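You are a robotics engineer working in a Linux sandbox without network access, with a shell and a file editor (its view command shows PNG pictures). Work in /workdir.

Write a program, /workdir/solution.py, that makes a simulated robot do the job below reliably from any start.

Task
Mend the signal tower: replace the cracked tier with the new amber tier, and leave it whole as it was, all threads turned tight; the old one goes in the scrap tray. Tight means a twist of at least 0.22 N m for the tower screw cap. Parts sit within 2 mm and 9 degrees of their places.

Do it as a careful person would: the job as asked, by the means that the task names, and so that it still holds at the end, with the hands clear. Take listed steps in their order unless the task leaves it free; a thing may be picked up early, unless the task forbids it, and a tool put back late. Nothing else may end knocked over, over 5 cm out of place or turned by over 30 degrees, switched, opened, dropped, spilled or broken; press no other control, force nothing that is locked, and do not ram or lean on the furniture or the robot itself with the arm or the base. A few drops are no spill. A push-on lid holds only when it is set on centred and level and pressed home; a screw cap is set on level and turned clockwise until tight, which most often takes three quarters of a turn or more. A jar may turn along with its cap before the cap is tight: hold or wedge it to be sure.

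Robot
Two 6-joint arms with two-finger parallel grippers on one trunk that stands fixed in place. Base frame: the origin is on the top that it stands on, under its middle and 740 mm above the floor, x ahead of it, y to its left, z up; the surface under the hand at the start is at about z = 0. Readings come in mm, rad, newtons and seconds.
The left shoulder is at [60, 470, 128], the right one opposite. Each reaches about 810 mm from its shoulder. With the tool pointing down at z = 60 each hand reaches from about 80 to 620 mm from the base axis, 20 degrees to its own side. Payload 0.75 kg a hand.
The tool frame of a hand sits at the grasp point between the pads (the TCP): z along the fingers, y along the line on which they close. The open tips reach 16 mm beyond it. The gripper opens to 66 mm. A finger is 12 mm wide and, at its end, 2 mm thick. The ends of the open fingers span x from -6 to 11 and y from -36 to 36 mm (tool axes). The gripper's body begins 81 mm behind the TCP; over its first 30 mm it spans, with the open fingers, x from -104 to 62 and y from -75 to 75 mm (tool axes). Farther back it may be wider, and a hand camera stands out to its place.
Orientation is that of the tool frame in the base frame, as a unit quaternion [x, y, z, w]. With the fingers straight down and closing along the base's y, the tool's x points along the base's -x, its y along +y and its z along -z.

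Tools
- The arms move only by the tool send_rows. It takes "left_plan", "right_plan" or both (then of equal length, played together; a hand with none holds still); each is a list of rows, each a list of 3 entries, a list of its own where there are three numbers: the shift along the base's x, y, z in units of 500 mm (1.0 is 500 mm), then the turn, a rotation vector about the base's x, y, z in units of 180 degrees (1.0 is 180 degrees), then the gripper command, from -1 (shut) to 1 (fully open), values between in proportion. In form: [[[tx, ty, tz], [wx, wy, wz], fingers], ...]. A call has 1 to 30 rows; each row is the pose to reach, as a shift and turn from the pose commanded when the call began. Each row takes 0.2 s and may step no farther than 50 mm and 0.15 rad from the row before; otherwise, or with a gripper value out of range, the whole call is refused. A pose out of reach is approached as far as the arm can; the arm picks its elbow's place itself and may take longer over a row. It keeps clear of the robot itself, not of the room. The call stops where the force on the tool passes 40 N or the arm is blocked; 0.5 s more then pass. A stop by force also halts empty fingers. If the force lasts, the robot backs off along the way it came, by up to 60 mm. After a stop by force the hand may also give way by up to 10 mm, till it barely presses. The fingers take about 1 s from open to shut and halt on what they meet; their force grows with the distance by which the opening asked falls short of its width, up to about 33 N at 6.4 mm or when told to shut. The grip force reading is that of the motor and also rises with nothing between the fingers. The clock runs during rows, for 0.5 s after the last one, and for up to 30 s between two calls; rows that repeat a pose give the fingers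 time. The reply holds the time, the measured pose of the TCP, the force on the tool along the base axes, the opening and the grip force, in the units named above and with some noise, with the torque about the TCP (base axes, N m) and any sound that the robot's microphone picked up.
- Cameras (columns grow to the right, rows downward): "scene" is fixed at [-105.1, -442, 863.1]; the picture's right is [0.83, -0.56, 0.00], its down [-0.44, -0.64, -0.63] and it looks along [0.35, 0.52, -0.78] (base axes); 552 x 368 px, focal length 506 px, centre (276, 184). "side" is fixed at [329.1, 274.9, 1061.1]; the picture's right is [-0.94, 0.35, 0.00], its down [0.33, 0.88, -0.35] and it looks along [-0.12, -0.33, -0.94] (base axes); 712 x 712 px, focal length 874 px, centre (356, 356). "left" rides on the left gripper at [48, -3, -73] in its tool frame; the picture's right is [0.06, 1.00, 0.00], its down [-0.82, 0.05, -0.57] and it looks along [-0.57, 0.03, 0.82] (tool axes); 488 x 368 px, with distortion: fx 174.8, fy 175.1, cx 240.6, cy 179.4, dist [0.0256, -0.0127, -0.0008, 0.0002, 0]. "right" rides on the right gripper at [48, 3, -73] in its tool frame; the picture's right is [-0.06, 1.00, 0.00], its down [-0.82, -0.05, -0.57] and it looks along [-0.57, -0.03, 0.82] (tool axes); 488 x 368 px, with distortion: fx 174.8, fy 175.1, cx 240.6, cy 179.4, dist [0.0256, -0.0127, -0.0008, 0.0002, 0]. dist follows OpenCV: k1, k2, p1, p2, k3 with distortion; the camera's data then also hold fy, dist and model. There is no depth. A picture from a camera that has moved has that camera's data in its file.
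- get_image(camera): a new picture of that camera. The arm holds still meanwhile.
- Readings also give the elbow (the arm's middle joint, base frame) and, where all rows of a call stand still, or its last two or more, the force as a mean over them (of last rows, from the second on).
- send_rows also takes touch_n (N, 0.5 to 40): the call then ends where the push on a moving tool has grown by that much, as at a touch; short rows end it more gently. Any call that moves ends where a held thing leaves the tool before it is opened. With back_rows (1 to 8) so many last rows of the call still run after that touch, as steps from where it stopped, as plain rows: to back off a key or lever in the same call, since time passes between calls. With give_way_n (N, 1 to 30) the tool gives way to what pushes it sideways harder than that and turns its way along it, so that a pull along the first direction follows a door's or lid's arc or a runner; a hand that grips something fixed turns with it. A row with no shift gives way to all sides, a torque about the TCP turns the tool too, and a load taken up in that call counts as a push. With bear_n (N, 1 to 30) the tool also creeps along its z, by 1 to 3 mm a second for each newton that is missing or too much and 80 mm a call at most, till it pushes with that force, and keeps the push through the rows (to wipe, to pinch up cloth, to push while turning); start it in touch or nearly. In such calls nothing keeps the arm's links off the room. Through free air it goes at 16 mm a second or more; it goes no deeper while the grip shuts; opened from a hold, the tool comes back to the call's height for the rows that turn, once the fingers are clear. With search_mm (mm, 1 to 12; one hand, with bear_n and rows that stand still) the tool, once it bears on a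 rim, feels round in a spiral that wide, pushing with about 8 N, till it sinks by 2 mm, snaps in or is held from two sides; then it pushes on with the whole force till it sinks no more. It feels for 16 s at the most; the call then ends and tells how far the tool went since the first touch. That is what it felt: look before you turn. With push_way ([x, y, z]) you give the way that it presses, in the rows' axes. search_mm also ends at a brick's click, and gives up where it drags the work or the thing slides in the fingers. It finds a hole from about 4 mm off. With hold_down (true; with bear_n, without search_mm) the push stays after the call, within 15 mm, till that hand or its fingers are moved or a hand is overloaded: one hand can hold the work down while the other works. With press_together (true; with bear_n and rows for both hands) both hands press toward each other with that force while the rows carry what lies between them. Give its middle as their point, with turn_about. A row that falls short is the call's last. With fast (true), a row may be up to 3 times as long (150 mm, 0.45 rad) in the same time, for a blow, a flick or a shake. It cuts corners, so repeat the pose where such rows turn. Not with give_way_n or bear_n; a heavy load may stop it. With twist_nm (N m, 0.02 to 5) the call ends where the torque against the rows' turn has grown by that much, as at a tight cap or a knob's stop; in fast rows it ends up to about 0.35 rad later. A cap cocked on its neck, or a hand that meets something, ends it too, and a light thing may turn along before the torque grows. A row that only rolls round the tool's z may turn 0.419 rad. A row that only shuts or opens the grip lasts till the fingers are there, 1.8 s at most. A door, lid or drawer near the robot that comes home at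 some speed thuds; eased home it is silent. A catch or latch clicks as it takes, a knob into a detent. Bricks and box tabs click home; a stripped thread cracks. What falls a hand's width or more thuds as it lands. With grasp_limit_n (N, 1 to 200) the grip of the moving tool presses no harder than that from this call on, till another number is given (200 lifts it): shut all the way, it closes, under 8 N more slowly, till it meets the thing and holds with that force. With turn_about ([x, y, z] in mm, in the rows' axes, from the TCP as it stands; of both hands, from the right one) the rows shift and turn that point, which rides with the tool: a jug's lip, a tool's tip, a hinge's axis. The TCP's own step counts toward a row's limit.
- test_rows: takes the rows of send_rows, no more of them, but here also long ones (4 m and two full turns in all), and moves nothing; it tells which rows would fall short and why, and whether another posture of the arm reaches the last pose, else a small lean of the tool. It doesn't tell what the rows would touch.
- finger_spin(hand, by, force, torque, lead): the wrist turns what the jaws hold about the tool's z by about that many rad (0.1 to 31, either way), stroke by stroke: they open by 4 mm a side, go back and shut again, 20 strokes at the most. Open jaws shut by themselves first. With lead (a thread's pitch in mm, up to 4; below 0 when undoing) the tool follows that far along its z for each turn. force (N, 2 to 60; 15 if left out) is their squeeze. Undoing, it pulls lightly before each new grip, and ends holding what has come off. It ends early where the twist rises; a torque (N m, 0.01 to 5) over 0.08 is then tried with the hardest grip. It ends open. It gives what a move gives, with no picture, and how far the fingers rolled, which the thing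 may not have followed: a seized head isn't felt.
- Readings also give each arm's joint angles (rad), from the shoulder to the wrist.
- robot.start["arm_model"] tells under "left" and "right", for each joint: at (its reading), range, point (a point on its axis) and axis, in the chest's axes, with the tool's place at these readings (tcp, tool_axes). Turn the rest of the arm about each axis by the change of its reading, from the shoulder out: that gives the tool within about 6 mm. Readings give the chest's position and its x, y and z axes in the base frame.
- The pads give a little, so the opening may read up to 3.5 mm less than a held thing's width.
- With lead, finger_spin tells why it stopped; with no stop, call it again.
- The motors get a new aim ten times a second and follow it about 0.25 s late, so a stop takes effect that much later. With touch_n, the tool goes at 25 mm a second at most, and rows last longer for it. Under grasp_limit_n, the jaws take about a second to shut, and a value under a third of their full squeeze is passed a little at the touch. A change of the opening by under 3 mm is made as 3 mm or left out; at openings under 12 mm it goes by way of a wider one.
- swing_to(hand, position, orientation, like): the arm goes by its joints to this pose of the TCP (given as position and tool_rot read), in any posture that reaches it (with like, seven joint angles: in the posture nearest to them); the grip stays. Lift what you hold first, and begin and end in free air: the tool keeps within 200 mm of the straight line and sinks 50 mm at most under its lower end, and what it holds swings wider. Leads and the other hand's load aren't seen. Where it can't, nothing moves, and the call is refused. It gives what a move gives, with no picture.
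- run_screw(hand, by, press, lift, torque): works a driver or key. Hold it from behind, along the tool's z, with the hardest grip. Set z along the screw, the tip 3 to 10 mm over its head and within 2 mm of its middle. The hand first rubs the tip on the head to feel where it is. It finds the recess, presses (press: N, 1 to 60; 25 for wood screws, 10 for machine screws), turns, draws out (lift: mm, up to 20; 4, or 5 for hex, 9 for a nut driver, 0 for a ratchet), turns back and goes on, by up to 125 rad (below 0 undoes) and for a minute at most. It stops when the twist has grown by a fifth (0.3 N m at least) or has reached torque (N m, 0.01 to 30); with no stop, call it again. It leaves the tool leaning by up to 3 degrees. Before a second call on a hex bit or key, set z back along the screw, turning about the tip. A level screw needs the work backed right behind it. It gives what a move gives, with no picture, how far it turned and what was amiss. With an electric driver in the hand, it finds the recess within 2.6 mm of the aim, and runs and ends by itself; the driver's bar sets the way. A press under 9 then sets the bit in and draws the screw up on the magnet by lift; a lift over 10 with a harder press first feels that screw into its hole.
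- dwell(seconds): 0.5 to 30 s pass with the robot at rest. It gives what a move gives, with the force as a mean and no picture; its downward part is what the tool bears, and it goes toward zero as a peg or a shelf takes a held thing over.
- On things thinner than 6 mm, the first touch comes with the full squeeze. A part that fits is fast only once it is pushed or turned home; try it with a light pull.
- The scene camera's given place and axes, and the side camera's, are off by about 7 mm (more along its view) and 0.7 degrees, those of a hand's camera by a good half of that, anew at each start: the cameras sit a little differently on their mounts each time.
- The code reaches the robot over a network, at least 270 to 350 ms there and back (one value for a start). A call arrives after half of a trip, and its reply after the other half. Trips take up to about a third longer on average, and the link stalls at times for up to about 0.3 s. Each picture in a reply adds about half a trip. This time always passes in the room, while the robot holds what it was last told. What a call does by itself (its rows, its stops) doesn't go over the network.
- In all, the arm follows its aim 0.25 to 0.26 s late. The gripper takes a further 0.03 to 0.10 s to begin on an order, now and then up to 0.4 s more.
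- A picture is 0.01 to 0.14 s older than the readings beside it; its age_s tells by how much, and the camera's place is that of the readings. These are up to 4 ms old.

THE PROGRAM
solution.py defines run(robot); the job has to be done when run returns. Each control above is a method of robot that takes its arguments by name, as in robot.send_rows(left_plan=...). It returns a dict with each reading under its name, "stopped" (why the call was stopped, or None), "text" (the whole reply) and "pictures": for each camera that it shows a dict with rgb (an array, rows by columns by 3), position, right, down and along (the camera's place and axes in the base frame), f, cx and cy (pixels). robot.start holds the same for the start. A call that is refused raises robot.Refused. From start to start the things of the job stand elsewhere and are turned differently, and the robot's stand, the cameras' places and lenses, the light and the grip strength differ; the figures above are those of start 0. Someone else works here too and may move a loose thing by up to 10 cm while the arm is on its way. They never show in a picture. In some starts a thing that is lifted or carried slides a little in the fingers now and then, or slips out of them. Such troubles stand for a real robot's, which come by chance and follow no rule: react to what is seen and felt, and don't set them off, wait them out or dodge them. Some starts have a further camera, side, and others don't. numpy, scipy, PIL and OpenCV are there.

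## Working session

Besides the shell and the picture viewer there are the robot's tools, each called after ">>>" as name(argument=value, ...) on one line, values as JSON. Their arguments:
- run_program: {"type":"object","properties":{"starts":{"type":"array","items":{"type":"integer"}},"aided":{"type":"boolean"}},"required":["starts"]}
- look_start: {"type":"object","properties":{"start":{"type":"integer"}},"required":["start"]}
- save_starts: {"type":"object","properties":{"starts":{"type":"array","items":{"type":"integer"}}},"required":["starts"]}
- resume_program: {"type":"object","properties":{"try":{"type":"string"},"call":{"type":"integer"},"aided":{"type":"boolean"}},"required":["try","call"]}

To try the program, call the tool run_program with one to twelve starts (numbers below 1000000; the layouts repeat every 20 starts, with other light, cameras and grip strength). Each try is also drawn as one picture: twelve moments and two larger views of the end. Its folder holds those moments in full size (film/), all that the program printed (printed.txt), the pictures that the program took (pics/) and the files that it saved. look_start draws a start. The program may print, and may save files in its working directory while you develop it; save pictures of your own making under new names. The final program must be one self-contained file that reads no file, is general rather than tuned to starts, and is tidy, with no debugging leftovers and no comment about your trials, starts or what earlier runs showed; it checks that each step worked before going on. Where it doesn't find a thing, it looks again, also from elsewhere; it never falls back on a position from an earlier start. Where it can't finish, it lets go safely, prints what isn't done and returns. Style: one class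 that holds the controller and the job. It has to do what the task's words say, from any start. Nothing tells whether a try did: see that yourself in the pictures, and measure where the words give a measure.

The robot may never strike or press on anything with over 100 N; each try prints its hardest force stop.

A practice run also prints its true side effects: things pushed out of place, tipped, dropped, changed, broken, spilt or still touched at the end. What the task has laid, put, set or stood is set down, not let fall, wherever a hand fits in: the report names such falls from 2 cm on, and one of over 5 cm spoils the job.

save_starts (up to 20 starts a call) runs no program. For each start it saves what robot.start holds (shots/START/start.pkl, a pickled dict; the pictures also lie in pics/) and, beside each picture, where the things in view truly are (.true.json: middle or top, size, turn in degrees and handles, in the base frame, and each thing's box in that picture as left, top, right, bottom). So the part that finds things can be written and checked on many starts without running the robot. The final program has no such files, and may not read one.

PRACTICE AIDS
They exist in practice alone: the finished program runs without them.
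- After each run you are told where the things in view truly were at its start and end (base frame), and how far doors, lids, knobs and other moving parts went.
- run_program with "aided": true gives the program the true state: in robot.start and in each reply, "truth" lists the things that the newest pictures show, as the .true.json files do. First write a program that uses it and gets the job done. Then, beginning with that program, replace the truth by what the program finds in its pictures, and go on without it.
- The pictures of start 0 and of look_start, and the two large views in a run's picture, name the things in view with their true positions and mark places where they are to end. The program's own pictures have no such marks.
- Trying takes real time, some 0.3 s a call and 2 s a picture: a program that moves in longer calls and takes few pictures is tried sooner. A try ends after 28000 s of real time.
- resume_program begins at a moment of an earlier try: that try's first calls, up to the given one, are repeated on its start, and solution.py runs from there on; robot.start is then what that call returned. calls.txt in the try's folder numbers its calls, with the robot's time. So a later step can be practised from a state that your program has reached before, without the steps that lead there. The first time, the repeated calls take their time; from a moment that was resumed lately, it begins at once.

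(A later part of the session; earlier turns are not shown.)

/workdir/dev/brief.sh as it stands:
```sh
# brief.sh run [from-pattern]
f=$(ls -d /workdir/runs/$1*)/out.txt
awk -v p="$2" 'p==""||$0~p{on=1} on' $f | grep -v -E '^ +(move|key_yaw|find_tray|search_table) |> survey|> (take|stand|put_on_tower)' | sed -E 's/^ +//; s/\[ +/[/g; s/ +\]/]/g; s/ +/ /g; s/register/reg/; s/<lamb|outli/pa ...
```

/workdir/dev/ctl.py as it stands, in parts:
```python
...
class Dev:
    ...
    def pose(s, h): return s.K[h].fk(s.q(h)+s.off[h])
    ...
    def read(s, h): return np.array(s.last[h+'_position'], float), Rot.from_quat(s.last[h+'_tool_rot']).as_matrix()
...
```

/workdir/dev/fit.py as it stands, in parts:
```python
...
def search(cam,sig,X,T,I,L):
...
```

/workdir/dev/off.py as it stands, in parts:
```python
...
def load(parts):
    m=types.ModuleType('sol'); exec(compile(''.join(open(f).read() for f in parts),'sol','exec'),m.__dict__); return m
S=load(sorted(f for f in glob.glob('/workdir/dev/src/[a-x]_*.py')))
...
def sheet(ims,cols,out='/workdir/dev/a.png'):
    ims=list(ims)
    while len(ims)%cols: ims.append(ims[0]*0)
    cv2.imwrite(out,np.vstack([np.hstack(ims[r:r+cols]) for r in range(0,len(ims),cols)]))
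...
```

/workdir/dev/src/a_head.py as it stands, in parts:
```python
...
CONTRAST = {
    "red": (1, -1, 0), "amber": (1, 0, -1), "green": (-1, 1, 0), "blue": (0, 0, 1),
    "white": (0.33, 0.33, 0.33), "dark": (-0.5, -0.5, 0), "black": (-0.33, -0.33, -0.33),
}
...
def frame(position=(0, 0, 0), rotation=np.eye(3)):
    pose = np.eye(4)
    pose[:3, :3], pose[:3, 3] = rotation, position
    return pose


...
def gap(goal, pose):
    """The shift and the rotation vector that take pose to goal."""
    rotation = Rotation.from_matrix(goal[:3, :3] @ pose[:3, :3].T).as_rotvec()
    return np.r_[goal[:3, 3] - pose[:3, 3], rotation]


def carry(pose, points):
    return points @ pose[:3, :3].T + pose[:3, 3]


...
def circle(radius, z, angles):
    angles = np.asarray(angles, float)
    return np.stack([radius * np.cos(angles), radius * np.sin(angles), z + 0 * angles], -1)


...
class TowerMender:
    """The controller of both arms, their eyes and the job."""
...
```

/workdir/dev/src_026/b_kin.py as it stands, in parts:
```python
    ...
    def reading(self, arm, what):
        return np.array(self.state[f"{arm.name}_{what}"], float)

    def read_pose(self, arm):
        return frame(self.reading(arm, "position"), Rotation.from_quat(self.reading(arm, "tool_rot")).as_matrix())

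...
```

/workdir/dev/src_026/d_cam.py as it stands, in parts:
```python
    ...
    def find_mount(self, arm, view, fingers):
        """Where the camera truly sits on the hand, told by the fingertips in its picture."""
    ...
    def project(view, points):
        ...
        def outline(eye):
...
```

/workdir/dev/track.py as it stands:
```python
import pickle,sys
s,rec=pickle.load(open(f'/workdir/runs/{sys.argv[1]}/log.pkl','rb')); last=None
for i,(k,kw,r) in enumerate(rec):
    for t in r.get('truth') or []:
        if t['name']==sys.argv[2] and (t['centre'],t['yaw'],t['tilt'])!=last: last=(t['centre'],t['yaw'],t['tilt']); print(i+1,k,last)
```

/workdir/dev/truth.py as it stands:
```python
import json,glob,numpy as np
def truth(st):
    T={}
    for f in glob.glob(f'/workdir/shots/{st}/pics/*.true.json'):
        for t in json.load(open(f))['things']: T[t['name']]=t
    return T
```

```bash
cd /workdir; cat dev/fits.py; python3 dev/fits.py 028_start41 0 1 12 29 30; for r in runs/028_* runs/027_* runs/024_*; do echo $r $(grep -E "register f[01] " $r/out.txt | sed -E 's/ +/ /g; s/register f. //; s/<lamb//; s/\] \[.*/]/' ); done
```

```text
import sys,cv2,numpy as np,glob
d=glob.glob(f'/workdir/runs/{sys.argv[1]}*')[0]; ids=[]
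for a in sys.argv[2:]:
    ids+=list(range(int(a.split('-')[0]),int(a.split('-')[-1])+1))
ims=[cv2.imread(f'{d}/fit{i:03d}.jpg') for i in ids]; ims=[i for i in ims if i is not None]; cols=min(5,len(ims))
while len(ims)%cols: ims.append(ims[0]*0)
cv2.imwrite('/workdir/dev/a.png',np.vstack([np.hstack(ims[r:r+cols]) for r in range(0,len(ims),cols)]))
runs/028_start39 left q0.85 d[ 3.5 -0.5 -6.8] right q0.78 d[ 1.4 0.6 -2.8]
runs/028_start40 left q0.81 d[ 2.8 -2.5 -1. ] right q0.81 d[ 3.6 -2. 0.8]
runs/028_start41 left q0.76 d[-0.6 -2.9 -1.1] right q0.63 d[ 3.2 12.4 -7. ]
runs/028_start42 left q0.70 d[-0.2 -4.6 3.7] right q0.78 d[2.1 3.5 4. ]
runs/028_start43 left q0.85 d[-5.3 0.4 2.5] right q0.78 d[-5.8 1.5 0.9]
runs/028_start44 left q0.96 d[-1.1 1.6 -2.7] right q0.89 d[-4.9 -1.8 0.6]
runs/028_start45 left q0.91 d[-1. 0.8 0.3] right q0.89 d[ 1.3 0.6 -3.6]
runs/028_start46 left q0.59 d[ 1.3 -2.5 0.4] right q0.78 d[ 2.7 -1. -2.5]
runs/028_start47 left q0.91 d[-4. 1. 1.4] right q0.85 d[0.3 1.3 6.2]
runs/028_start50 left q0.74 d[-1.5 1.4 8.3] right q0.69 d[-0.2 2.1 5.6]
runs/028_start69 left q0.96 d[-2.2 3.2 1.4] right q0.91 d[ 1.2 -1.9 0.9]
runs/028_start75 left q0.89 d[-3.7 -0.2 4.4] right q0.91 d[-0.9 0.5 -8.1]
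runs/027_start20 left q0.91 d[ 3.5 3.3 -4.6] right q0.80 d[-7.7 3. 3.4]
runs/027_start29 left q0.81 d[ 0.9 -0.7 -2.1] right q0.80 d[ 3. 5.7 -1.4]
runs/027_start49 left q0.96 d[-5. -2.6 7.6] right q0.93 d[-7.2 1.6 4.7]
runs/027_start55 left q0.89 d[-3.8 2.3 2.3] right q0.91 d[-2.8 -4.9 -2.3]
runs/024_start26 left q0.76 d[ 0.9 -1.9 -3.3] right q0.78 d[ 0.7 -1.1 -5.9]
runs/024_start27 left q0.85 d[ 3.3 1.3 -3.5] right q0.96 d[-5.7 0.9 2.6]
runs/024_start28 left q0.89 d[-2.2 -1. 4.2] right q0.91 d[-3.2 -0.8 3.2]
runs/024_start30 left q0.59 d[0.3 3.9 0.4] right q0.74 d[-1.5 0.2 -1.8]
runs/024_start31 left q0.80 d[ 1.5 -2.2 -1.5] right q0.87 d[ 6.7 -1.8 -1.3]
runs/024_start32 left q0.63 d[ 0.3 2.4 -4.9] right q0.80 d[-3.8 -1.8 -2. ]
runs/024_start33 left q0.91 d[ 5.7 2.8 -1.5] right q0.80 d[-2.2 4.7 3.8]
runs/024_start34 left q1.00 d[-5. 1.7 -0.2] right q0.81 d[-1.3 2.5 1.3]
runs/024_start35 left q0.98 d[ 1.4 -4.5 -3.3] right q0.91 d[-2.5 -1.7 -1.9]
runs/024_start36 left q0.89 d[-3.6 -4.1 8.6] right q0.76 d[-4.6 -0.7 0.9]
runs/024_start37 left q0.83 d[-2.8 0.4 1.9] right q0.87 d[-3.9 -2.7 1.1]
runs/024_start38 left q0.80 d[ 1.6 -3.2 1.8] right q0.93 d[-1.6 1.7 1.6]
```

View /workdir/dev/a.png

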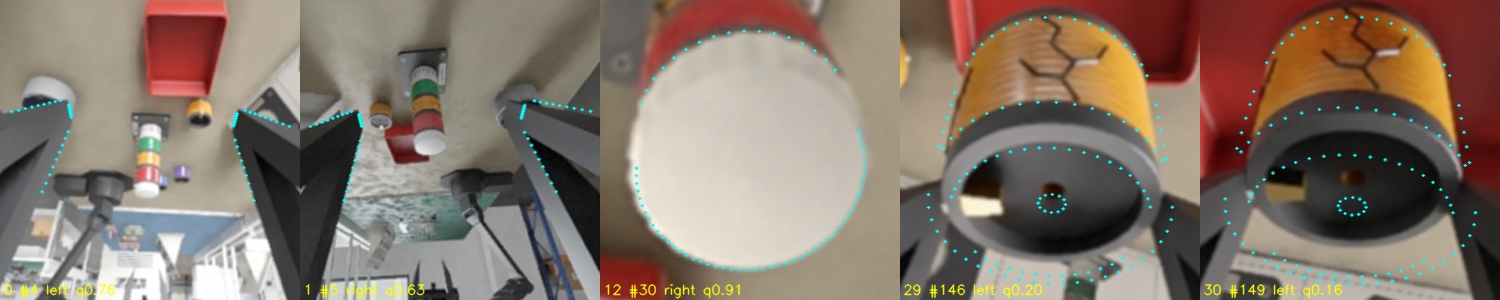

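```bash
cd /workdir/dev; cat > m1.py <<'EOF'
from off import *
import os,copy
def views(run):
    start,rec=pickle.load(open(run+'/log.pkl','rb'))
    m=S.TowerMender(types.SimpleNamespace(start=start)); out={h:[] for h in S.HANDS}
    for st in [start]+[r for k,kw,r in rec if k=='get_image']:
        for h in S.HANDS:
            p=(st.get('pictures') or {}).get(h)
            if p is None or st[h+'_grip_width']<65: continue
            m.state=st; arm=m.arms[h]
            axes=S.Rotation.from_matrix(np.array([p[k] for k in ('right','down','along')]).T)
            v=types.SimpleNamespace(camera=h,pose=S.frame(p['position'],axes.as_matrix()),image=cv2.GaussianBlur(p['rgb'].astype(np.float32),(0,0),.6),open=np.ones(p['rgb'].shape[:2],np.float32),focal=np.array([p['f'],p.get('fy',p['f'])]),centre=np.array([p['cx'],p['cy']])-.5,distortion=p.get('dist'),maps={})
            if arm.given_mount is None: arm.given_mount=np.linalg.inv(m.read_pose(arm))@v.pose
            j=m.reading(arm,'joint angles')
            if all(np.abs(j-o[0]).max()>.14 for o in out[h]): out[h].append((j,v,st[h+'_grip_width']))
    return m,out
def fit(m,h,vs,how=np.mean):
    v=copy.copy(vs[0][1]); v.image=how([x[1].image for x in vs],axis=0); w=np.mean([x[2] for x in vs])
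    fingers=[(S.FINGER+[0,w/2,0])*[1,s,1] for s in (1,-1)]; q={}
    rg=m.register
    def reg(*a): q['f']=rg(*a); return q['f']
    m.register=reg; m.find_mount(m.arms[h],v,fingers); del m.register
    return q['f'].pose[:3,3],q['f'].quality
if __name__=='__main__':
    R=[]
    for run in sorted(glob.glob('/workdir/runs/028_*')+glob.glob('/workdir/runs/024_*')):
        m,V=views(run)
        for h in S.HANDS:
            vs=V[h]; gold,qg=fit(m,h,vs)
            res=[fit(m,h,vs[1:2]),fit(m,h,vs[:1]),fit(m,h,vs[:2]),fit(m,h,vs[:4]),fit(m,h,vs[:4],np.median)]
            R.append([np.linalg.norm(p-gold) for p,q in res])
            print(run[-11:],h[0],len(vs),gold.round(1),'%.2f'%qg,' | '.join('%.1f q%.2f'%(np.linalg.norm(p-gold),q) for p,q in res))
    print(np.mean(R,0),np.max(R,0))
EOF
python3 m1.py
```

```text
Traceback (most recent call last):
  File "/workdir/dev/m1.py", line 27, in <module>
    m,V=views(run)
        ~~~~~^^^^^
  File "/workdir/dev/m1.py", line 9, in views
    if p is None or st[h+'_grip_width']<65: continue
                    ~~^^^^^^^^^^^^^^^^^
KeyError: 'left_grip_width'
```

```bash
cd /workdir/dev; python3 - <<'EOF'
s=open('m1.py').read()
s=s.replace("""    for st in [start]+[r for k,kw,r in rec if k=='get_image']:
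""","""    sts=[start]; last=start
    for k,kw,r in rec:
        if k=='get_image': sts.append({**last,'pictures':r['pictures']})
        else: last=r
    for st in sts:
""")
open('m1.py','w').write(s)
EOF
python3 m1.py
```

```text
024_start26 l 6 [ 1.1 -2.  -3.2] 1.00 0.2 q0.83 | 0.2 q0.87 | 0.1 q0.94 | 0.0 q1.00 | 0.1 q0.98
024_start26 r 14 [ 0.5 -0.8 -5.8] 1.00 0.1 q0.80 | 0.2 q0.74 | 0.1 q0.87 | 0.0 q0.94 | 0.0 q0.91
024_start27 l 13 [ 3.   1.7 -3.5] 1.00 0.1 q0.85 | 0.1 q0.91 | 0.1 q0.89 | 0.1 q1.00 | 0.2 q0.96
024_start27 r 4 [-5.4  0.6  2.1] 1.00 0.1 q0.96 | 0.2 q0.91 | 0.1 q1.00 | 0.0 q1.00 | 0.2 q1.00
024_start28 l 6 [-2.1 -1.3  4.3] 1.00 0.1 q0.89 | 0.2 q0.96 | 0.1 q0.98 | 0.0 q1.00 | 0.0 q1.00
024_start28 r 13 [-3.  -1.2  3. ] 1.00 0.0 q0.93 | 0.1 q0.93 | 0.0 q1.00 | 0.1 q1.00 | 0.2 q0.98
024_start30 l 7 [0.2 3.5 0.2] 0.98 0.2 q0.61 | 0.1 q0.94 | 0.1 q0.87 | 0.1 q0.96 | 0.2 q0.98
024_start30 r 12 [-1.7  0.7 -2.7] 1.00 0.5 q0.74 | 0.1 q0.96 | 0.2 q0.96 | 0.0 q0.98 | 0.2 q0.98
024_start31 l 7 [ 1.5 -2.  -1.6] 0.98 0.1 q0.80 | 0.1 q0.94 | 0.0 q0.93 | 0.0 q0.98 | 0.1 q0.96
024_start31 r 12 [ 7.  -1.7 -1.6] 1.00 0.1 q0.87 | 0.0 q1.00 | 0.1 q0.93 | 0.1 q0.96 | 0.3 q0.91
024_start32 l 7 [ 0.4  2.1 -4.4] 0.83 0.2 q0.65 | 0.1 q0.87 | 0.2 q0.81 | 0.0 q0.83 | 0.1 q0.81
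024_start32 r 13 [-4.  -1.8 -2.1] 1.00 0.1 q0.80 | 0.2 q0.89 | 0.0 q1.00 | 0.0 q1.00 | 0.1 q1.00
024_start33 l 6 [ 5.4  2.7 -1.3] 1.00 0.0 q0.91 | 0.0 q1.00 | 0.0 q1.00 | 0.0 q1.00 | 0.0 q1.00
024_start33 r 13 [-2.3  5.1  4. ] 1.00 0.1 q0.80 | 0.1 q0.78 | 0.2 q0.83 | 0.1 q0.96 | 0.8 q0.78
024_start34 l 15 [-4.8  1.4 -0.1] 1.00 0.0 q1.00 | 0.1 q0.87 | 0.1 q1.00 | 0.0 q1.00 | 0.0 q1.00
024_start34 r 5 [-0.5  2.3  1.1] 1.00 0.1 q0.81 | 0.1 q0.91 | 0.1 q0.94 | 0.0 q1.00 | 0.1 q0.98
024_start35 l 11 [ 1.6 -4.5 -2.9] 1.00 0.1 q0.98 | 0.0 q0.87 | 0.0 q0.98 | 0.1 q1.00 | 0.1 q1.00
024_start35 r 8 [-2.7 -2.2 -2.2] 1.00 0.0 q0.91 | 0.0 q0.96 | 0.1 q1.00 | 0.0 q1.00 | 0.0 q1.00
024_start36 l 5 [-3.9 -4.4  8.9] 1.00 0.1 q0.89 | 0.0 q1.00 | 0.0 q1.00 | 0.0 q0.98 | 0.0 q1.00
024_start36 r 11 [-4.4 -1.   1. ] 0.96 0.3 q0.76 | 0.0 q0.93 | 0.1 q0.98 | 0.0 q0.96 | 0.2 q1.00
024_start37 l 11 [-2.  -0.1  2.2] 1.00 0.1 q0.83 | 0.1 q0.94 | 0.1 q0.98 | 0.0 q1.00 | 0.0 q1.00
024_start37 r 8 [-4.  -3.3  1. ] 1.00 0.1 q0.89 | 0.1 q0.91 | 0.1 q0.91 | 0.0 q1.00 | 0.1 q0.98
024_start38 l 7 [ 1.6 -3.5  1.8] 0.98 0.2 q0.80 | 0.1 q0.91 | 0.2 q0.87 | 0.1 q0.96 | 0.2 q0.96
024_start38 r 11 [-1.5  1.5  0.9] 1.00 0.2 q0.91 | 0.2 q0.89 | 0.1 q0.94 | 0.0 q1.00 | 0.0 q0.93
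028_start39 l 6 [ 3.4 -0.9 -6.7] 0.98 0.1 q0.85 | 0.1 q0.96 | 0.2 q0.98 | 0.1 q0.98 | 0.1 q0.96
028_start39 r 11 [ 1.4  0.3 -3.2] 0.98 0.3 q0.78 | 0.1 q0.94 | 0.1 q0.91 | 0.1 q0.93 | 0.1 q0.87
028_start40 l 5 [ 3.2 -2.  -0.3] 1.00 0.0 q0.91 | 0.0 q0.91 | 0.1 q0.94 | 0.0 q1.00 | 0.0 q1.00
028_start40 r 13 [ 3.1 -2.   0.8] 1.00 0.0 q0.83 | 0.1 q0.93 | 0.0 q0.98 | 0.0 q1.00 | 0.0 q1.00
028_start41 l 8 [-0.4 -3.2 -0.6] 1.00 0.1 q0.76 | 0.1 q0.94 | 0.1 q1.00 | 0.0 q1.00 | 0.1 q0.96
028_start41 r 15 [-1.2  8.9  3. ] 1.00 11.3 q0.63 | 0.4 q0.83 | 0.2 q0.83 | 0.3 q0.91 | 0.1 q0.89
028_start42 l 6 [ 0.1 -4.8  4. ] 0.81 0.1 q0.72 | 2.0 q0.65 | 0.2 q0.69 | 0.0 q0.80 | 0.1 q0.76
028_start42 r 12 [ 3.7  4.2 -0. ] 0.96 4.0 q0.80 | 3.1 q0.70 | 2.9 q0.81 | 2.8 q0.83 | 2.6 q0.80
028_start43 l 8 [-5.7  0.5  2.2] 1.00 0.1 q0.85 | 0.0 q0.96 | 0.1 q0.94 | 0.0 q1.00 | 0.1 q0.96
028_start43 r 12 [-6.   1.6  0.3] 1.00 0.5 q0.76 | 0.1 q0.91 | 0.1 q0.94 | 0.1 q1.00 | 0.1 q1.00
028_start44 l 6 [-1.2  1.5 -2.8] 1.00 0.0 q0.98 | 0.0 q1.00 | 0.0 q1.00 | 0.0 q1.00 | 0.0 q0.96
028_start44 r 12 [-5.  -2.1  0.1] 1.00 0.1 q0.87 | 0.1 q0.89 | 0.0 q0.98 | 0.1 q0.98 | 0.1 q1.00
028_start45 l 15 [-0.7  0.9  0.3] 0.98 0.1 q0.93 | 0.2 q0.83 | 0.1 q0.94 | 0.0 q0.96 | 0.1 q0.91
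028_start45 r 5 [ 1.4  0.3 -4. ] 1.00 0.2 q0.93 | 0.1 q0.93 | 0.0 q0.96 | 0.0 q0.98 | 0.1 q0.98
028_start46 l 5 [ 3.8 -4.2 -2.5] 0.67 1.8 q0.59 | 0.1 q0.67 | 1.7 q0.63 | 0.0 q0.67 | 0.2 q0.72
028_start46 r 13 [ 2.3 -0.8 -2.8] 1.00 0.1 q0.76 | 0.1 q0.96 | 0.0 q0.94 | 0.0 q0.98 | 0.1 q0.96
028_start47 l 12 [-4.1  1.3  1.7] 0.93 0.3 q0.81 | 0.6 q0.81 | 0.3 q0.91 | 0.1 q0.83 | 0.1 q0.83
028_start47 r 4 [1.3 0.9 5.8] 1.00 0.1 q0.98 | 0.3 q0.81 | 0.1 q1.00 | 0.0 q1.00 | 0.1 q1.00
028_start50 l 6 [-1.6  1.1  7.8] 1.00 0.6 q0.74 | 0.1 q0.94 | 0.1 q0.98 | 0.0 q0.98 | 0.2 q0.96
028_start50 r 13 [1.9 1.  0.1] 0.98 6.4 q0.63 | 0.1 q0.98 | 0.1 q0.96 | 0.1 q0.93 | 0.1 q0.83
028_start69 l 11 [-2.7  3.6  1.5] 1.00 0.1 q1.00 | 0.1 q0.96 | 0.0 q0.98 | 0.0 q1.00 | 0.0 q0.98
028_start69 r 8 [ 0.7 -2.1  1. ] 1.00 0.1 q0.94 | 0.1 q0.83 | 0.2 q1.00 | 0.1 q1.00 | 0.1 q1.00
028_start75 l 10 [-3.7 -0.1  4.4] 1.00 0.0 q0.89 | 0.0 q0.94 | 0.0 q0.93 | 0.1 q0.98 | 0.0 q1.00
028_start75 r 10 [-1.5 -0.  -8. ] 1.00 0.0 q0.91 | 0.0 q0.98 | 0.0 q0.94 | 0.0 q0.96 | 0.0 q0.94
[0.61 0.22 0.18 0.1  0.16] [11.33  3.14  2.87  2.77  2.59]
```

```bash
cd /workdir/dev; cat > m2.py <<'EOF'
from m1 import *
rows=[]
for run,h,n in (('028_start42','right',99),('028_start42','right',4),('028_start42','left',99),('028_start46','left',99),('024_start32','left',99),('028_start44','left',99)):
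    m,V=views('/workdir/runs/'+run); vs=V[h][:n]
    v=copy.copy(vs[0][1]); v.image=np.mean([x[1].image for x in vs],axis=0); w=np.mean([x[2] for x in vs])
    fingers=[(S.FINGER+[0,w/2,0])*[1,s,1] for s in (1,-1)]; q={}
    rg=m.register
    def reg(view,outline,*a): q['e']=outline(None); q['f']=rg(view,outline,*a); return q['f']
    m.register=reg; m.find_mount(m.arms[h],v,fingers)
    u=m.project(v,S.carry(q['f'].pose,q['e'][:,:3])); ims=[]
    for k in (0,1):
        p=u[27*k:27*k+27]; c=(p.min(0)+p.max(0))/2; hh=50; size=380; K=size/2/hh
        A=np.array([[K,0,-K*(c[0]-hh)],[0,K,-K*(c[1]-hh)]]); im=cv2.warpAffine(u8(255*(v.image/255)**.6),A,(size,size),flags=cv2.INTER_CUBIC)
        for x in p: cv2.circle(im,tuple(((A@np.r_[x,1])*8).astype(int).tolist()),8,(255,255,0),-1,cv2.LINE_AA,3)
        cv2.putText(im,f"{run[-2:]} {h} {len(vs)} q{q['f'].quality:.2f} w{w:.1f}",(3,size-6),0,.5,(0,255,255),1,cv2.LINE_AA); rows.append(im)
sheet(rows,4)
EOF
python3 m2.py
```

```text
(no output)
```

View /workdir/dev/a.png

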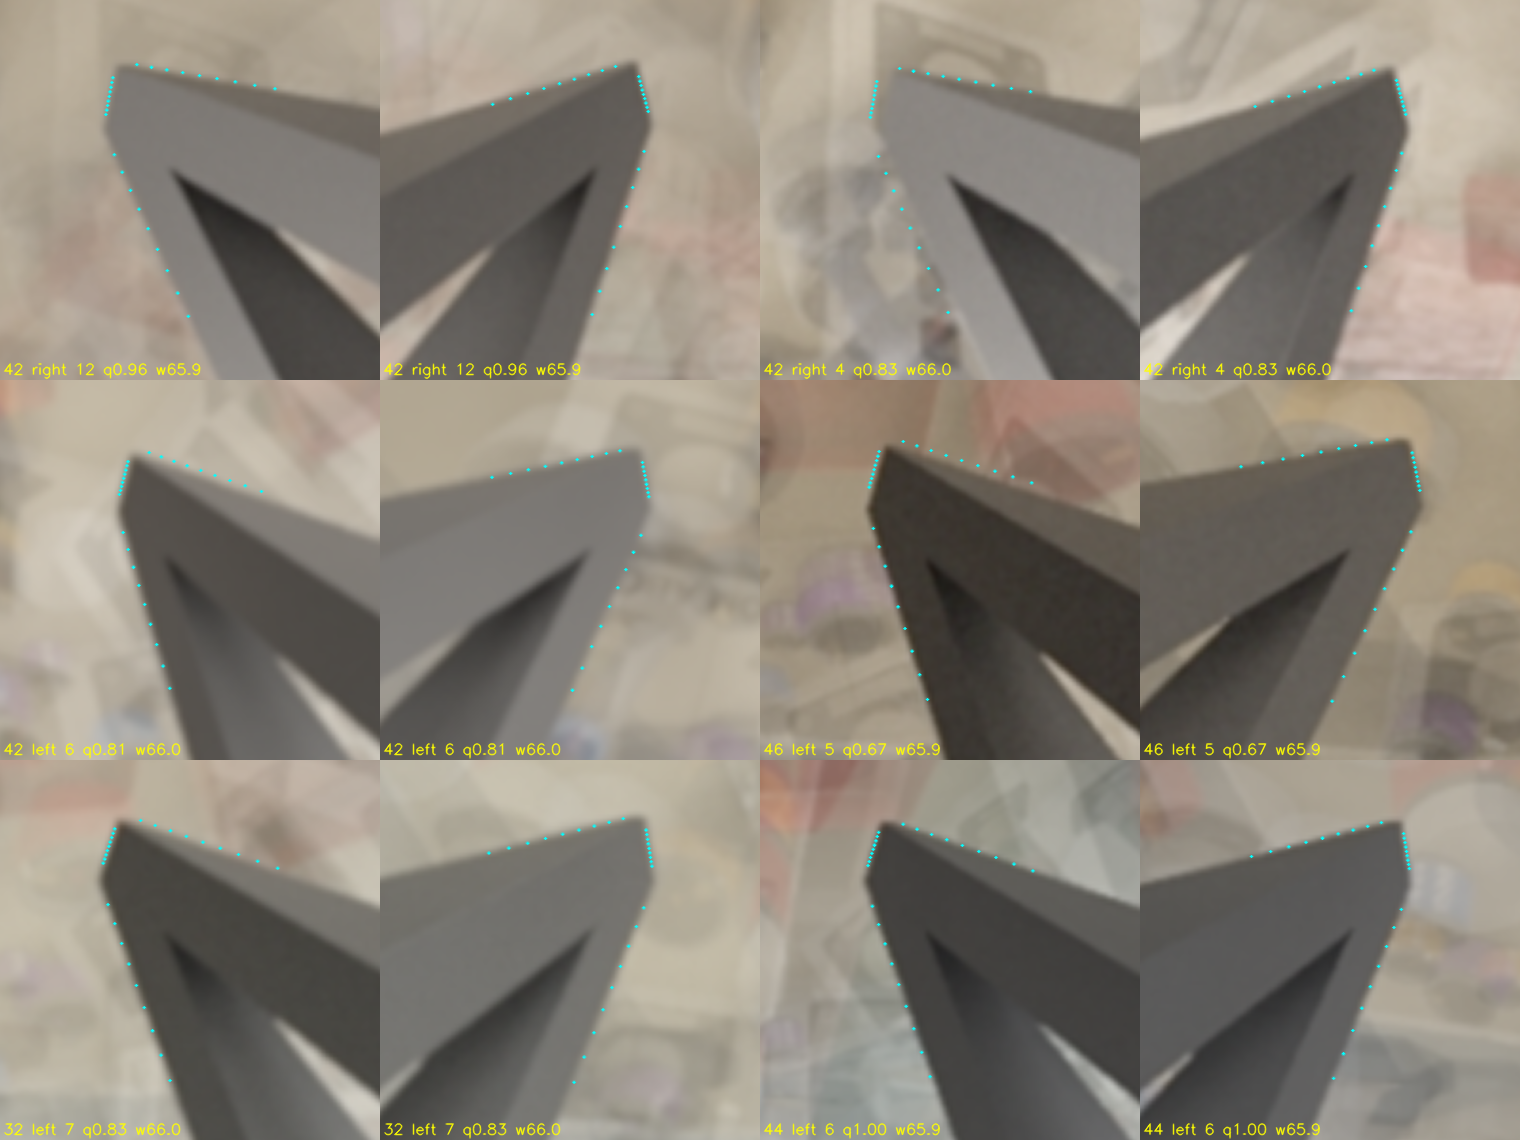

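```bash
cd /workdir/dev; cat > m3.py <<'EOF'
from m1 import *
def fit2(m,h,vs,rot,mix):
    S.CONTRAST['black']=mix
    v=copy.copy(vs[0][1]); v.image=np.mean([x[1].image for x in vs],axis=0); w=np.mean([x[2] for x in vs])
    fingers=[(S.FINGER+[0,w/2,0])*[1,s,1] for s in (1,-1)]; q={}
    rg=m.register
    def reg(view,o,g,sp,sh,re): q['f']=rg(view,o,g,[8,8,8,rot,rot,rot],sh,re); return q['f']
    m.register=reg; m.find_mount(m.arms[h],v,fingers); del m.register
    return S.carry(q['f'].pose,np.array([0,0,8.])),q['f'].quality,np.degrees(S.gap(q['f'].pose,np.eye(4))[3:])
D=[]
for run in sorted(glob.glob('/workdir/runs/028_*')+glob.glob('/workdir/runs/024_*')+glob.glob('/workdir/runs/027_*')):
    m,V=views(run)
    for h in S.HANDS:
        for x in V[h]: x[1].open=V[h][0][1].open; x[1].image=x[1].image.astype(np.float32)
        vs=V[h]; row=[]
        gold=fit2(m,h,vs,.6*S.DEG,(-.7,-.3,.3))
        for rot,mix in ((1e-5,(-.33,-.33,-.33)),(.6*S.DEG,(-.33,-.33,-.33)),(.6*S.DEG,(-.7,-.3,.3)),(.6*S.DEG,(-1,-.3,.7))):
            for n in (2,4):
                p,q,r=fit2(m,h,vs[:n],rot,mix); row.append((np.linalg.norm(p-gold[0]),q))
        D.append(row)
        if max(x[0] for x in row)>1 or gold[1]<.95: print(run[-11:],h[0],gold[0].round(1),'%.2f'%gold[1],gold[2].round(1),' | '.join('%.1f q%.2f'%x for x in row))
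D=np.array(D); print(D[...,0].mean(0),D[...,0].max(0),D[...,1].mean(0),D[...,1].min(0))
EOF
python3 m3.py
```

```text
024_start33 r [-2.3  5.  12. ] 1.00 [-0.1 -0.3 -0.1] 0.2 q0.83 | 0.1 q0.96 | 1.8 q0.87 | 0.2 q0.96 | 1.9 q0.87 | 0.2 q0.96 | 1.8 q0.89 | 0.2 q0.96
028_start42 r [3.6 4.3 8. ] 1.00 [-0.2 -0.4  0.3] 2.8 q0.81 | 2.7 q0.83 | 2.7 q0.85 | 2.7 q0.85 | 2.8 q0.83 | 2.7 q0.81 | 2.8 q0.81 | 2.6 q0.83
028_start46 l [ 3.5 -4.   4.8] 0.98 [-0.1 -0.   0.8] 1.1 q0.63 | 0.8 q0.67 | 0.2 q0.91 | 0.1 q0.98 | 0.2 q0.93 | 0.0 q0.98 | 0.2 q0.93 | 0.0 q0.98
[0.18 0.16 0.16 0.1  0.16 0.09 0.17 0.09] [2.81 2.7  2.72 2.71 2.76 2.65 2.81 2.61] [0.94 0.96 0.96 0.99 0.96 0.99 0.96 0.99] [0.63 0.67 0.85 0.85 0.83 0.81 0.81 0.83]
```

```bash
cd /workdir; python3 - <<'EOF'
import glob,re,numpy as np
for r in sorted(glob.glob('runs/024_*')+glob.glob('runs/028_*')):
    out=[];cur=''
    for l in open(r+'/out.txt'):
        m=re.search(r'> take (\w+) (\w+)',l)
        if m: cur=m[2][:3]
        m=re.search(r'check_held (\w+) grip \[([^\]]*)\] -> \[([^\]]*)\] yaw(\S+) tilt(\S+) TRUE \[([^\]]*)\] z(\S+) key(\S+) tilt(\S+)',l)
        if m:
            g=np.array(m[2].split(),float); p=np.array(m[3].split(),float); n=np.linalg.norm(g); nom=23 if cur=='cap' else 34
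            if m[1]=='False' or abs(n-nom)>3.5: out.append(f"{cur} {m[1][0]} {n-nom:+.0f} dz{p[2]-float(m[7]):.0f}")
        if 'slipped' in l and (not out or out[-1]!=cur+' SLIP'): out.append(cur+' SLIP')
    print(r[5:],' | '.join(out))
EOF
```

```text
024_start26 cap SLIP | cra T +7 dz-2 | cra T +7 dz12 | cra T +9 dz0 | cra T +9 dz11 | cra T +9 dz-0 | cra T +9 dz0 | cra T +9 dz0 | red SLIP
024_start27 cap SLIP
024_start28 amb SLIP
024_start30 cra T +14 dz6 | cra T +14 dz5 | cra T +15 dz6 | cra T +14 dz5 | cra T +22 dz5 | cra T +22 dz3 | cra T +22 dz5 | cra T +25 dz6 | cra T +25 dz1 | cra T +25 dz2
024_start31 cap T +4 dz-6
024_start32 
024_start33 
024_start34 amb T +4 dz2 | amb T +4 dz1 | cap T +5 dz1 | cap T +5 dz-0 | cap T +5 dz-1
024_start35 red T -4 dz2 | red T -4 dz2
024_start36 red SLIP
024_start37 cra SLIP
024_start38 cra T +4 dz9 | cra T +4 dz3 | cra T +4 dz9 | cra T +4 dz3 | cra T +4 dz9 | cra T +11 dz2 | cra T +11 dz1 | cra T +6 dz2
028_start39 cap SLIP
028_start40 
028_start41 cra F +1 dz34 | cra F +1 dz26 | cra T +22 dz14 | cra T +22 dz1 | cra SLIP | cap T +4 dz-2 | cap T +4 dz-3
028_start42 
028_start43 cra T +8 dz8 | cra T +8 dz1 | amb SLIP
028_start44 red T +16 dz2 | red T +16 dz1 | red T +16 dz1 | red T +16 dz2 | cap T +5 dz1 | cap T +4 dz0 | cap T +4 dz-0
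028_start45 
028_start46 
028_start47 
028_start50 cap SLIP
028_start69 red T +17 dz4 | red T +17 dz1 | red T +5 dz3 | red T +5 dz1 | red T +5 dz2 | red T +4 dz3
028_start75 
```

```bash
cd /workdir; sed -n '180,262p' runs/028_start41/out.txt | grep -v -E "register|key_yaw|anchor|looks_right" | sed -E 's/^ +//; s/\[ +/[/g; s/ +\]/]/g; s/ +/ /g' | cut -c1-160; python3 - <<'EOF'
import pickle
s,rec=pickle.load(open('/workdir/runs/028_start41/log.pkl','rb'))
for i in (149,150,151): r=rec[i][2]; print(i+1,r['left_position'],r['left_contact_force'],r['left_grip_width'])
EOF
```

```text
move #153 l [281.5 128.1 238.4] h70 l24.1 s0.769 F[0.3 0.2 -5.] Tz-0.08 w53.2 miss[6.3 0.4 -0.4][0.4 -1. 0.4]
move #154 l [77.6 78.4 239.3] h-32 l0.4 s0.825 F[0.4 7.6 -4.9] Tz0.00 w53.2 miss[-1.4 -0.1 -1.3][0.3 0.2 -0.1]
check_held True grip [22.5 2. 50.9] -> [90.7 96.7 188.3] yaw149.3 tilt24.0 TRUE [76.0, 89.0] z174.0 key153 tilt24
> stand left #155 t329
move #156 l [101.1 120.8 240.5] h-50 l24.2 s0.686 F[1.8 -7.8 2.7] Tz-0.06 w53.2 miss[-1.1 -0.6 -2.5][0.3 0.2 0.]
move #157 l [98.8 121.1 99.9] h-61 l24.1 s0.548 F[-0.1 -0.8 3.4] Tz-0.07 w53.2 miss[1.2 -0.9 0.8][-0.1 -0.1 -0.1]
check_held True grip [22.6 2.1 51.] -> [98.8 120.9 44.1] yaw152.0 tilt0.2 TRUE [92.0, 122.0] z43.0 key153 tilt0
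move #159 l [101.3 120.3 65.2] h-69 l24.2 s0.528 F[0.6 -1.5 3.9] Tz-0.15 w53.2 miss[-1.2 -0.1 0.6][0. 0.1 -0.2]
feel #166 l [99.4 119.3 56.5] h-71 l24.7 s0.522 F[0.2 5.1 12.4] Tz-0.11 w53.2 miss[0.7 0.9 -9.7][0.5 -0.1 0.2] left 9.7 drag 3.9
grip #167 1 l [99.4 119.8 52.8] h-71 l24.4 s0.521 F[1. -1. 3.7] Tz-0.07 w66.0
move #168 l [100.2 121. 240.7] h-52 l24.5 s0.687 F[0. -0.2 -4.9] Tz0.07 w66.0 miss[-0.8 -1.2 -2.7][0.4 0.3 -0.1]
move #169 l [228.6 340.7 332.9] h-67 l22.0 s0.707 F[-1.2 1.1 -3.8] Tz0.08 w66.0 miss[1.4 -0.7 -2.9][-0. 0.3 0.4]
> survey #170 t355
find_tray [276. 132. 0.] yaw90.0 tilt0.0
search_table cracked [100. 120. 0.] 0.88
locate cracked table [100. 120. 0.] yaw149.8 tilt0.0 TRUE [93.0, 121.0] z0.0 key150 tilt0
plan cracked left -> tray [276. 132. 4.] yaw-150.0 tilt0.0 from [100. 120. 34.] yaw104.8 tilt180.0
> inspect left cracked #173 t355
move #174 l [93.8 144. 237.9] h9 l0.4 s0.743 F[-0.6 5.2 -3.9] Tz-0.04 w66.0 miss[-0.2 0.1 0.1][0.3 0.1 0.2]
move #175 l [92.6 143.6 91.9] h10 l0.3 s0.607 F[0.8 -0.8 4.5] Tz0.01 w66.0 miss[1. 0.5 0.1][-0.3 -0. -0.7]
EXC RuntimeError('the cracked part is not where it was')
> free_hands #176 t365
move #177 l [93.7 143.1 238.7] h9 l0.2 s0.746 F[-0.4 0. -5.1] Tz0.00 w66.0 miss[-1.1 0.5 -0.7][0.4 -0.2 0.4]
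move #178 l [229.3 340.8 332.] h-66 l22.3 s0.704 F[-2.5 -0.3 -5.9] Tz0.12 w66.0 miss[0.7 -0.8 -2.][0.3 0.5 0.1]
> survey #179 t372
find_tray [280. 132. 0.] yaw90.0 tilt0.0
search_table cracked [24. 116. 0.] 0.82
locate cracked table [24. 116. 0.] yaw149.8 tilt0.0 TRUE [12.0, 116.0] z0.0 key151 tilt0
plan cracked left -> tray [280. 132. 4.] yaw-165.0 tilt0.0 from [24. 116. 34.] yaw119.8 tilt168.0
> inspect left cracked #182 t372
move #183 l [10.6 136.3 239.5] h43 l12.3 s0.713 F[2.3 5.9 -3.8] Tz-0.03 w66.0 miss[1. 1.4 -1.5][0.5 -0.2 0.4]
move #184 l [11.3 138. 92.4] h49 l11.9 s0.568 F[-0.8 -0.4 4.1] Tz0.08 w66.0 miss[0.3 -0.3 -0.4][-0.2 0.1 -0.3]
inspect [19.6 111.1 3.] yaw151.8 tilt0.0 TRUE [12.0, 116.0] z0.0 key151 tilt0 tower [231.6 -98.5]
> take left cracked #185 t382
move #186 l [19.1 109.2 79.] h49 l12.1 s0.597 F[1.2 6.1 0.3] Tz0.04 w66.0 miss[0.5 1.9 0.][0.1 0. 0.]
move #187 l [20.4 111. 36.8] h51 l12.1 s0.569 F[-0.3 -0.4 3.7] Tz0.06 w66.0 miss[-0.8 0. 0.1][0.2 -0. -0.1]
settle #189 l [19.1 111.4 36.5] h51 l12.0 s0.569 F[0. 2.8 1.] Tz-0.01 w66.0 miss[0.5 -0.4 0.4][0.1 -0.1 -0.]
grip #190 -1 l [19.6 110.3 36.6] h51 l12.3 s0.569 F[1.7 3.3 0.6] Tz-0.01 w53.1
# 191 send_rows {} t393.4 STOP stopped in row 6 (left hand): the held thing left the tool; the commanded pose is now the measured one | left joints allow a turn
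EXC RuntimeError('the cracked part slipped out of the fingers')
> free_hands #192 t394
grip #193 1 l [20.2 110.6 151.2] h46 l12.4 s0.650 F[-1.5 -4.4 2.8] Tz0.06 w66.0
move #194 l [20.4 110.5 235.6] h44 l12.0 s0.739 F[0.7 -0.5 -5.] Tz0.00 w66.0 miss[-0.1 0.1 2.4][-0.4 -0.1 -0.3]
move #195 l [228.2 340.7 330.7] h-66 l21.8 s0.703 F[-4.2 -0.8 -5.5] Tz0.12 w66.0 miss[1.8 -0.7 -0.7][-0.2 0.3 0.1]
> survey #196 t403
find_tray [280. 132. 0.] yaw90.0 tilt0.0
search_table cracked [12. 108. 0.] 0.91
locate cracked table [12. 108. 0.] yaw0.0 tilt0.0 TRUE [1.0, 106.0] z0.0 key153 tilt0
plan cracked left -> tray [280. 132. 4.] yaw150.0 tilt0.0 from [12. 108. 34.] yaw30.0 tilt156.0
> inspect left cracked #199 t403
move #200 l [34.5 120.8 237.5] h-71 l23.8 s0.706 F[0.4 6.8 -2.2] Tz-0.08 w66.0 miss[-0.9 -0.3 0.5][-0.2 0.1 0.1]
move #201 l [32.4 119.9 91.3] h-84 l23.9 s0.569 F[0.8 -1.3 4.4] Tz-0.09 w66.0 miss[1.2 0.6 0.7][-0.1 0. -0.]
inspect [9.3 101. 2.8] yaw152.9 tilt0.0 TRUE [1.0, 106.0] z0.0 key153 tilt0 tower [231.1 -98.6]
150 [286.8, 127.0, 64.8] [-5.0, 3.4, 19.5] 53.2
151 [286.5, 126.2, 63.3] [-0.7, 2.6, 21.7] 53.2
152 [286.5, 126.4, 63.2] [3.7, 0.6, 19.7] 53.2
```

```bash
cd /workdir; cat > dev/slide.py <<'EOF'
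import pickle,sys,glob,numpy as np
N={'tower screw cap':9,'red tier':23,'cracked tier':23,'amber tier':23}
for run in sorted(glob.glob(f'/workdir/runs/{sys.argv[1]}*')):
    s,rec=pickle.load(open(run+'/log.pkl','rb')); last={}; T={}; out=[]; n={}
    for i,(k,kw,r) in enumerate(rec):
        for t in r.get('truth') or []: T[t['name']]=t
        if k=='get_image': continue
        for h in ('left','right'):
            held=40<r[h+'_grip_width']<58; p=np.array(r[h+'_position'])
            if not held:
                if h in last and r[h+'_grip_width']<40 or (h in last and 'left the tool' in (r['stopped'] or '')): out.append(f"#{i+1} LOST {last[h][0][:5]} n{n[h]} z{p[2]:.0f}")
                last.pop(h,None); n[h]=0; continue
            nm=min(N,key=lambda x:np.linalg.norm(np.array(T[x]['centre'])+[0,0,12]-p) if x in T else 1e9); d=p[2]-T[nm]['centre'][2]
            if h in last and last[h][0]==nm and abs(d-last[h][1])>5.5: out.append(f"#{i+1} {nm[:5]} n{n[h]} {d-last[h][1]:+.0f} z{last[h][2][2]:.0f}>{p[2]:.0f} xy{np.linalg.norm((p-last[h][2])[:2]):.0f}")
            last[h]=(nm,d,p); n[h]=n.get(h,0)+1
    print(run[-11:],' | '.join(out))
EOF
python3 dev/slide.py 024; python3 dev/slide.py 028; grep -B12 -A3 "EXC" runs/028_start40/out.txt | head -40 | sed -E 's/^ +//; s/\[ +/[/g; s/ +\]/]/g; s/ +/ /g' | cut -c1-150
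```

```text
024_start26 #84 LOST tower n10 z239 | #169 crack n15 +6 z328>243 xy278 | #297 LOST red t n1 z143
024_start27 #79 LOST tower n10 z241 | #338 LOST tower n1 z189
024_start28 #186 LOST amber n1 z187
024_start30 #143 crack n1 +15 z116>214 xy0 | #161 crack n9 +9 z330>301 xy169 | #368 LOST tower n1 z203
024_start31 
024_start32 
024_start33 
024_start34 
024_start35 
024_start36 #100 LOST red t n1 z207
024_start37 #139 LOST crack n1 z196
024_start38 #171 crack n10 -6 z301>330 xy156 | #185 crack n15 +12 z328>232 xy380 | #254 crack n14 +7 z324>239 xy260
028_start39 #77 LOST tower n8 z244
028_start40 
028_start41 #143 crack n1 +24 z115>214 xy3 | #147 crack n4 +6 z245>244 xy47 | #191 LOST crack n1 z151 | #357 amber n16 -13 z191>121 xy2
028_start42 
028_start43 #137 crack n3 +9 z230>241 xy245 | #165 LOST amber n1 z132
028_start44 #247 red t n1 +13 z40>239 xy2 | #284 tower n1 +6 z22>244 xy5
028_start45 
028_start46 
028_start47 
028_start50 #36 LOST tower n1 z200 | #53 LOST tower n1 z200
028_start69 #145 red t n1 +18 z156>213 xy2
028_start75 
plan cap right -> tower [218.9 -47.7 168.] yaw30.7 tilt0.0 from [376. -76. 23.] yaw-120.2 tilt180.0
> inspect right cap #263 t511
move #264 r [363.6 -96.8 234.7] h9 l0.6 s0.944 F[-9.2 -11.4 -6.9] Tz0.01 w65.7 miss[-0.2 -0.8 3.3][0.2 -0.5 -0.3]
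move #265 r [363.7 -97.2 80.6] h9 l0.2 s0.832 F[1.8 1.7 2.6] Tz0.02 w65.7 miss[-0.3 -0.4 0.4][0.1 0.2 0.2]
register f48 right outli q0.02 d[1. -6.8 -0.] [0. 0. -0.]
looks_right True
register f49 right outli q0.00 d[0. -0. 0.] [0. -0. 0.]
looks_right False
register f50 right outli q0.04 d[5.3 -22.7 0.] [-0. -0. -2.3]
looks_right True
register f51 right outli q0.07 d[4.8 -20.7 -0.3] [-0. -0.1 2.3]
looks_right True
EXC RuntimeError('the cap part is not where it was')
> free_hands #266 t521
move #267 r [363.2 -97.5 237.5] h9 l0.4 s0.942 F[-10.6 -12. -7.1] Tz-0.02 w65.7 miss[0.5 0.3 0.5][-0. 0.3 -0.4]
move #268 r [224. -342.4 334.] h68 l22.0 s0.706 F[4.5 2.5 3.9] Tz-0.11 w65.7 miss[6. 2.4 -4.][0. 0.7 -0.1]
```

```bash
cd /workdir; bash dev/brief.sh 028_start50 "bring cap table" 170 | grep -v -E "^(anchor|looks)" | head -42; python3 dev/track.py 028_start40 'tower screw cap' | tail -32 | head -12
```

```text
> bring cap table #27 t46
locate cap tower [122. -50.8 168.] yaw180.0 tilt0.0 TRUE [120.0, -50.0] z168.0 key-180 tilt0
plan cap right -> table [280. -100. 0.] yaw45.0 tilt0.0 from [122. -50.8 191.] yaw-45.0 tilt180.0
> inspect right cap #27 t46
reg f11 right tower q0.78 d[1.2 -1.9 1.5] [-0.1 0.1 -0.5]
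reg f12 right part q0.74 d[0.5 -0.7 1.4] [-0.1 -0. -0.]
inspect [121.4 -51.4 169.4] yaw179.8 tilt0.0 TRUE [120.0, -50.0] z168.0 key-180 tilt0 tower [120.9 -50.8]
settle #34 r [121.6 -51.5 192.6] h53 l0.4 s0.824 F[1. 0.2 0.6] Tz0.04 w66.0 miss[-0.2 0.1 -0.2][0.2 0.3 -0.1]
grip #35 -1 r [120.7 -52. 193.2] h53 l0.5 s0.825 F[0.3 2.7 8.] Tz-0.03 w51.7
> unscrew right #35 t63
# 36 send_rows {} t65.0 STOP stopped in row 4 (right hand): the held thing left the tool; the commanded pose is now the measured one | right joints allow a turn about the
turn_cap #37 97 made 20 r [119.4 -52. 199.] h74 l0.4 s0.826 F[-0.7 -3.1 -1.7] Tz-0.02 w0.0 twist -0.02 T[19.8 -7.2 2.4]
EXC RuntimeError('the cap part slipped out of the fingers')
> free_hands #38 t67
grip #39 1 r [119.4 -52.1 205.8] h74 l0.3 s0.832 F[0. 0.4 -1.4] Tz0.00 w66.0
reg f13 left tower q0.73 d[0.1 0.5 1.8] [-0.3 0.1 -0.6]
reg f14 right tower q0.71 d[1.5 0. 1.7] [-0.1 -0.1 -0.4]
locate cap tower [120.8 -51. 168.] yaw179.9 tilt0.0 TRUE [120.0, -50.0] z168.0 key-175 tilt0
plan cap right -> table [280. -100. 0.] yaw75.0 tilt0.0 from [120.8 -51. 191.] yaw-75.1 tilt180.0
> inspect right cap #45 t76
reg f15 right tower q0.77 d[0.2 -1.7 1.4] [-0. 0.1 -0.2]
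reg f16 right part q0.80 d[0.2 -0.8 1.4] [-0.1 0.1 -0.]
inspect [120.3 -51.8 169.4] yaw179.8 tilt0.0 TRUE [120.0, -50.0] z168.0 key-175 tilt0 tower [120.1 -51.]
settle #51 r [120. -51.8 193.] h23 l0.1 s0.823 F[0.2 0.6 -1.] Tz0.00 w66.0 miss[0.3 -0. -0.5][0.1 -0.1 -0.1]
grip #52 -1 r [119.6 -53.1 192.9] h23 l0.5 s0.823 F[-0.5 -0.9 0.] Tz0.02 w51.8
> unscrew right #52 t90
# 53 send_rows {} t94.4 STOP stopped in row 16 (right hand): the held thing left the tool; the commanded pose is now the measured one | right joints allow a turn about th
turn_cap #54 127 made 127 r [123. -53.2 199.4] h150 l0.4 s0.826 F[-0.6 -0.8 0.5] Tz-0.01 w0.0 twist -0.01 T[-5.3 -11.2 0.8]
EXC RuntimeError('the cap part slipped out of the fingers')
> free_hands #55 t97
grip #56 1 r [125.2 -53.6 205.9] h150 l0.6 s0.831 F[-0.7 -2.4 -3.6] Tz-0.03 w66.0
reg f17 left tower q0.74 d[0.4 2.2 1.2] [-0.2 0.1 -0.6]
reg f18 right tower q0.71 d[2.1 -0.1 1.6] [-0.2 0. -0.1]
locate cap tower [121.4 -51.1 168.] yaw179.9 tilt0.0 TRUE [120.0, -50.0] z168.0 key-49 tilt0
plan cap right -> table [280. -100. 0.] yaw150.0 tilt0.0 from [121.4 -51.1 191.] yaw-150.1 tilt180.0
> inspect right cap #62 t107
reg f19 right tower q0.74 d[-1.4 -0.8 1.7] [0.1 -0.3 -0.4]
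reg f20 right part q0.86 d[-0.8 -0.5 1.7] [0. 0.1 -0.]
inspect [119.6 -51.7 169.7] yaw179.8 tilt0.0 TRUE [120.0, -50.0] z168.0 key-49 tilt0 tower [120.3 -51.3]
settle #69 r [119.7 -51.7 192.1] h-52 l0.2 s0.821 F[0.3 4. 1.1] Tz-0.02 w66.0 miss[-0.2 -0. 0.6][-0.1 0.1 0.1]
grip #70 -1 r [120.1 -52.1 192.1] h-52 l0.3 s0.822 F[0.5 1.5 -0.4] Tz-0.01 w52.1
> unscrew right #70 t124
265 send_rows ([363.0, -143.0, 9.0], -94.0, 0)
284 send_rows ([364.0, -144.0, 216.0], -93.0, 0)
285 send_rows ([220.0, -48.0, 225.0], -137.0, 0)
286 send_rows ([222.0, -49.0, 209.0], -138.0, 1)
287 get_image ([222.0, -49.0, 208.0], -138.0, 1)
288 send_rows ([220.0, -49.0, 193.0], -138.0, 1)
290 send_rows ([221.0, -49.0, 191.0], -138.0, 1)
291 send_rows ([219.0, -48.0, 191.0], -137.0, 1)
292 send_rows ([219.0, -49.0, 191.0], -137.0, 1)
293 send_rows ([219.0, -49.0, 188.0], -137.0, 1)
294 send_rows ([219.0, -50.0, 185.0], -138.0, 1)
295 send_rows ([220.0, -50.0, 184.0], -138.0, 1)
```

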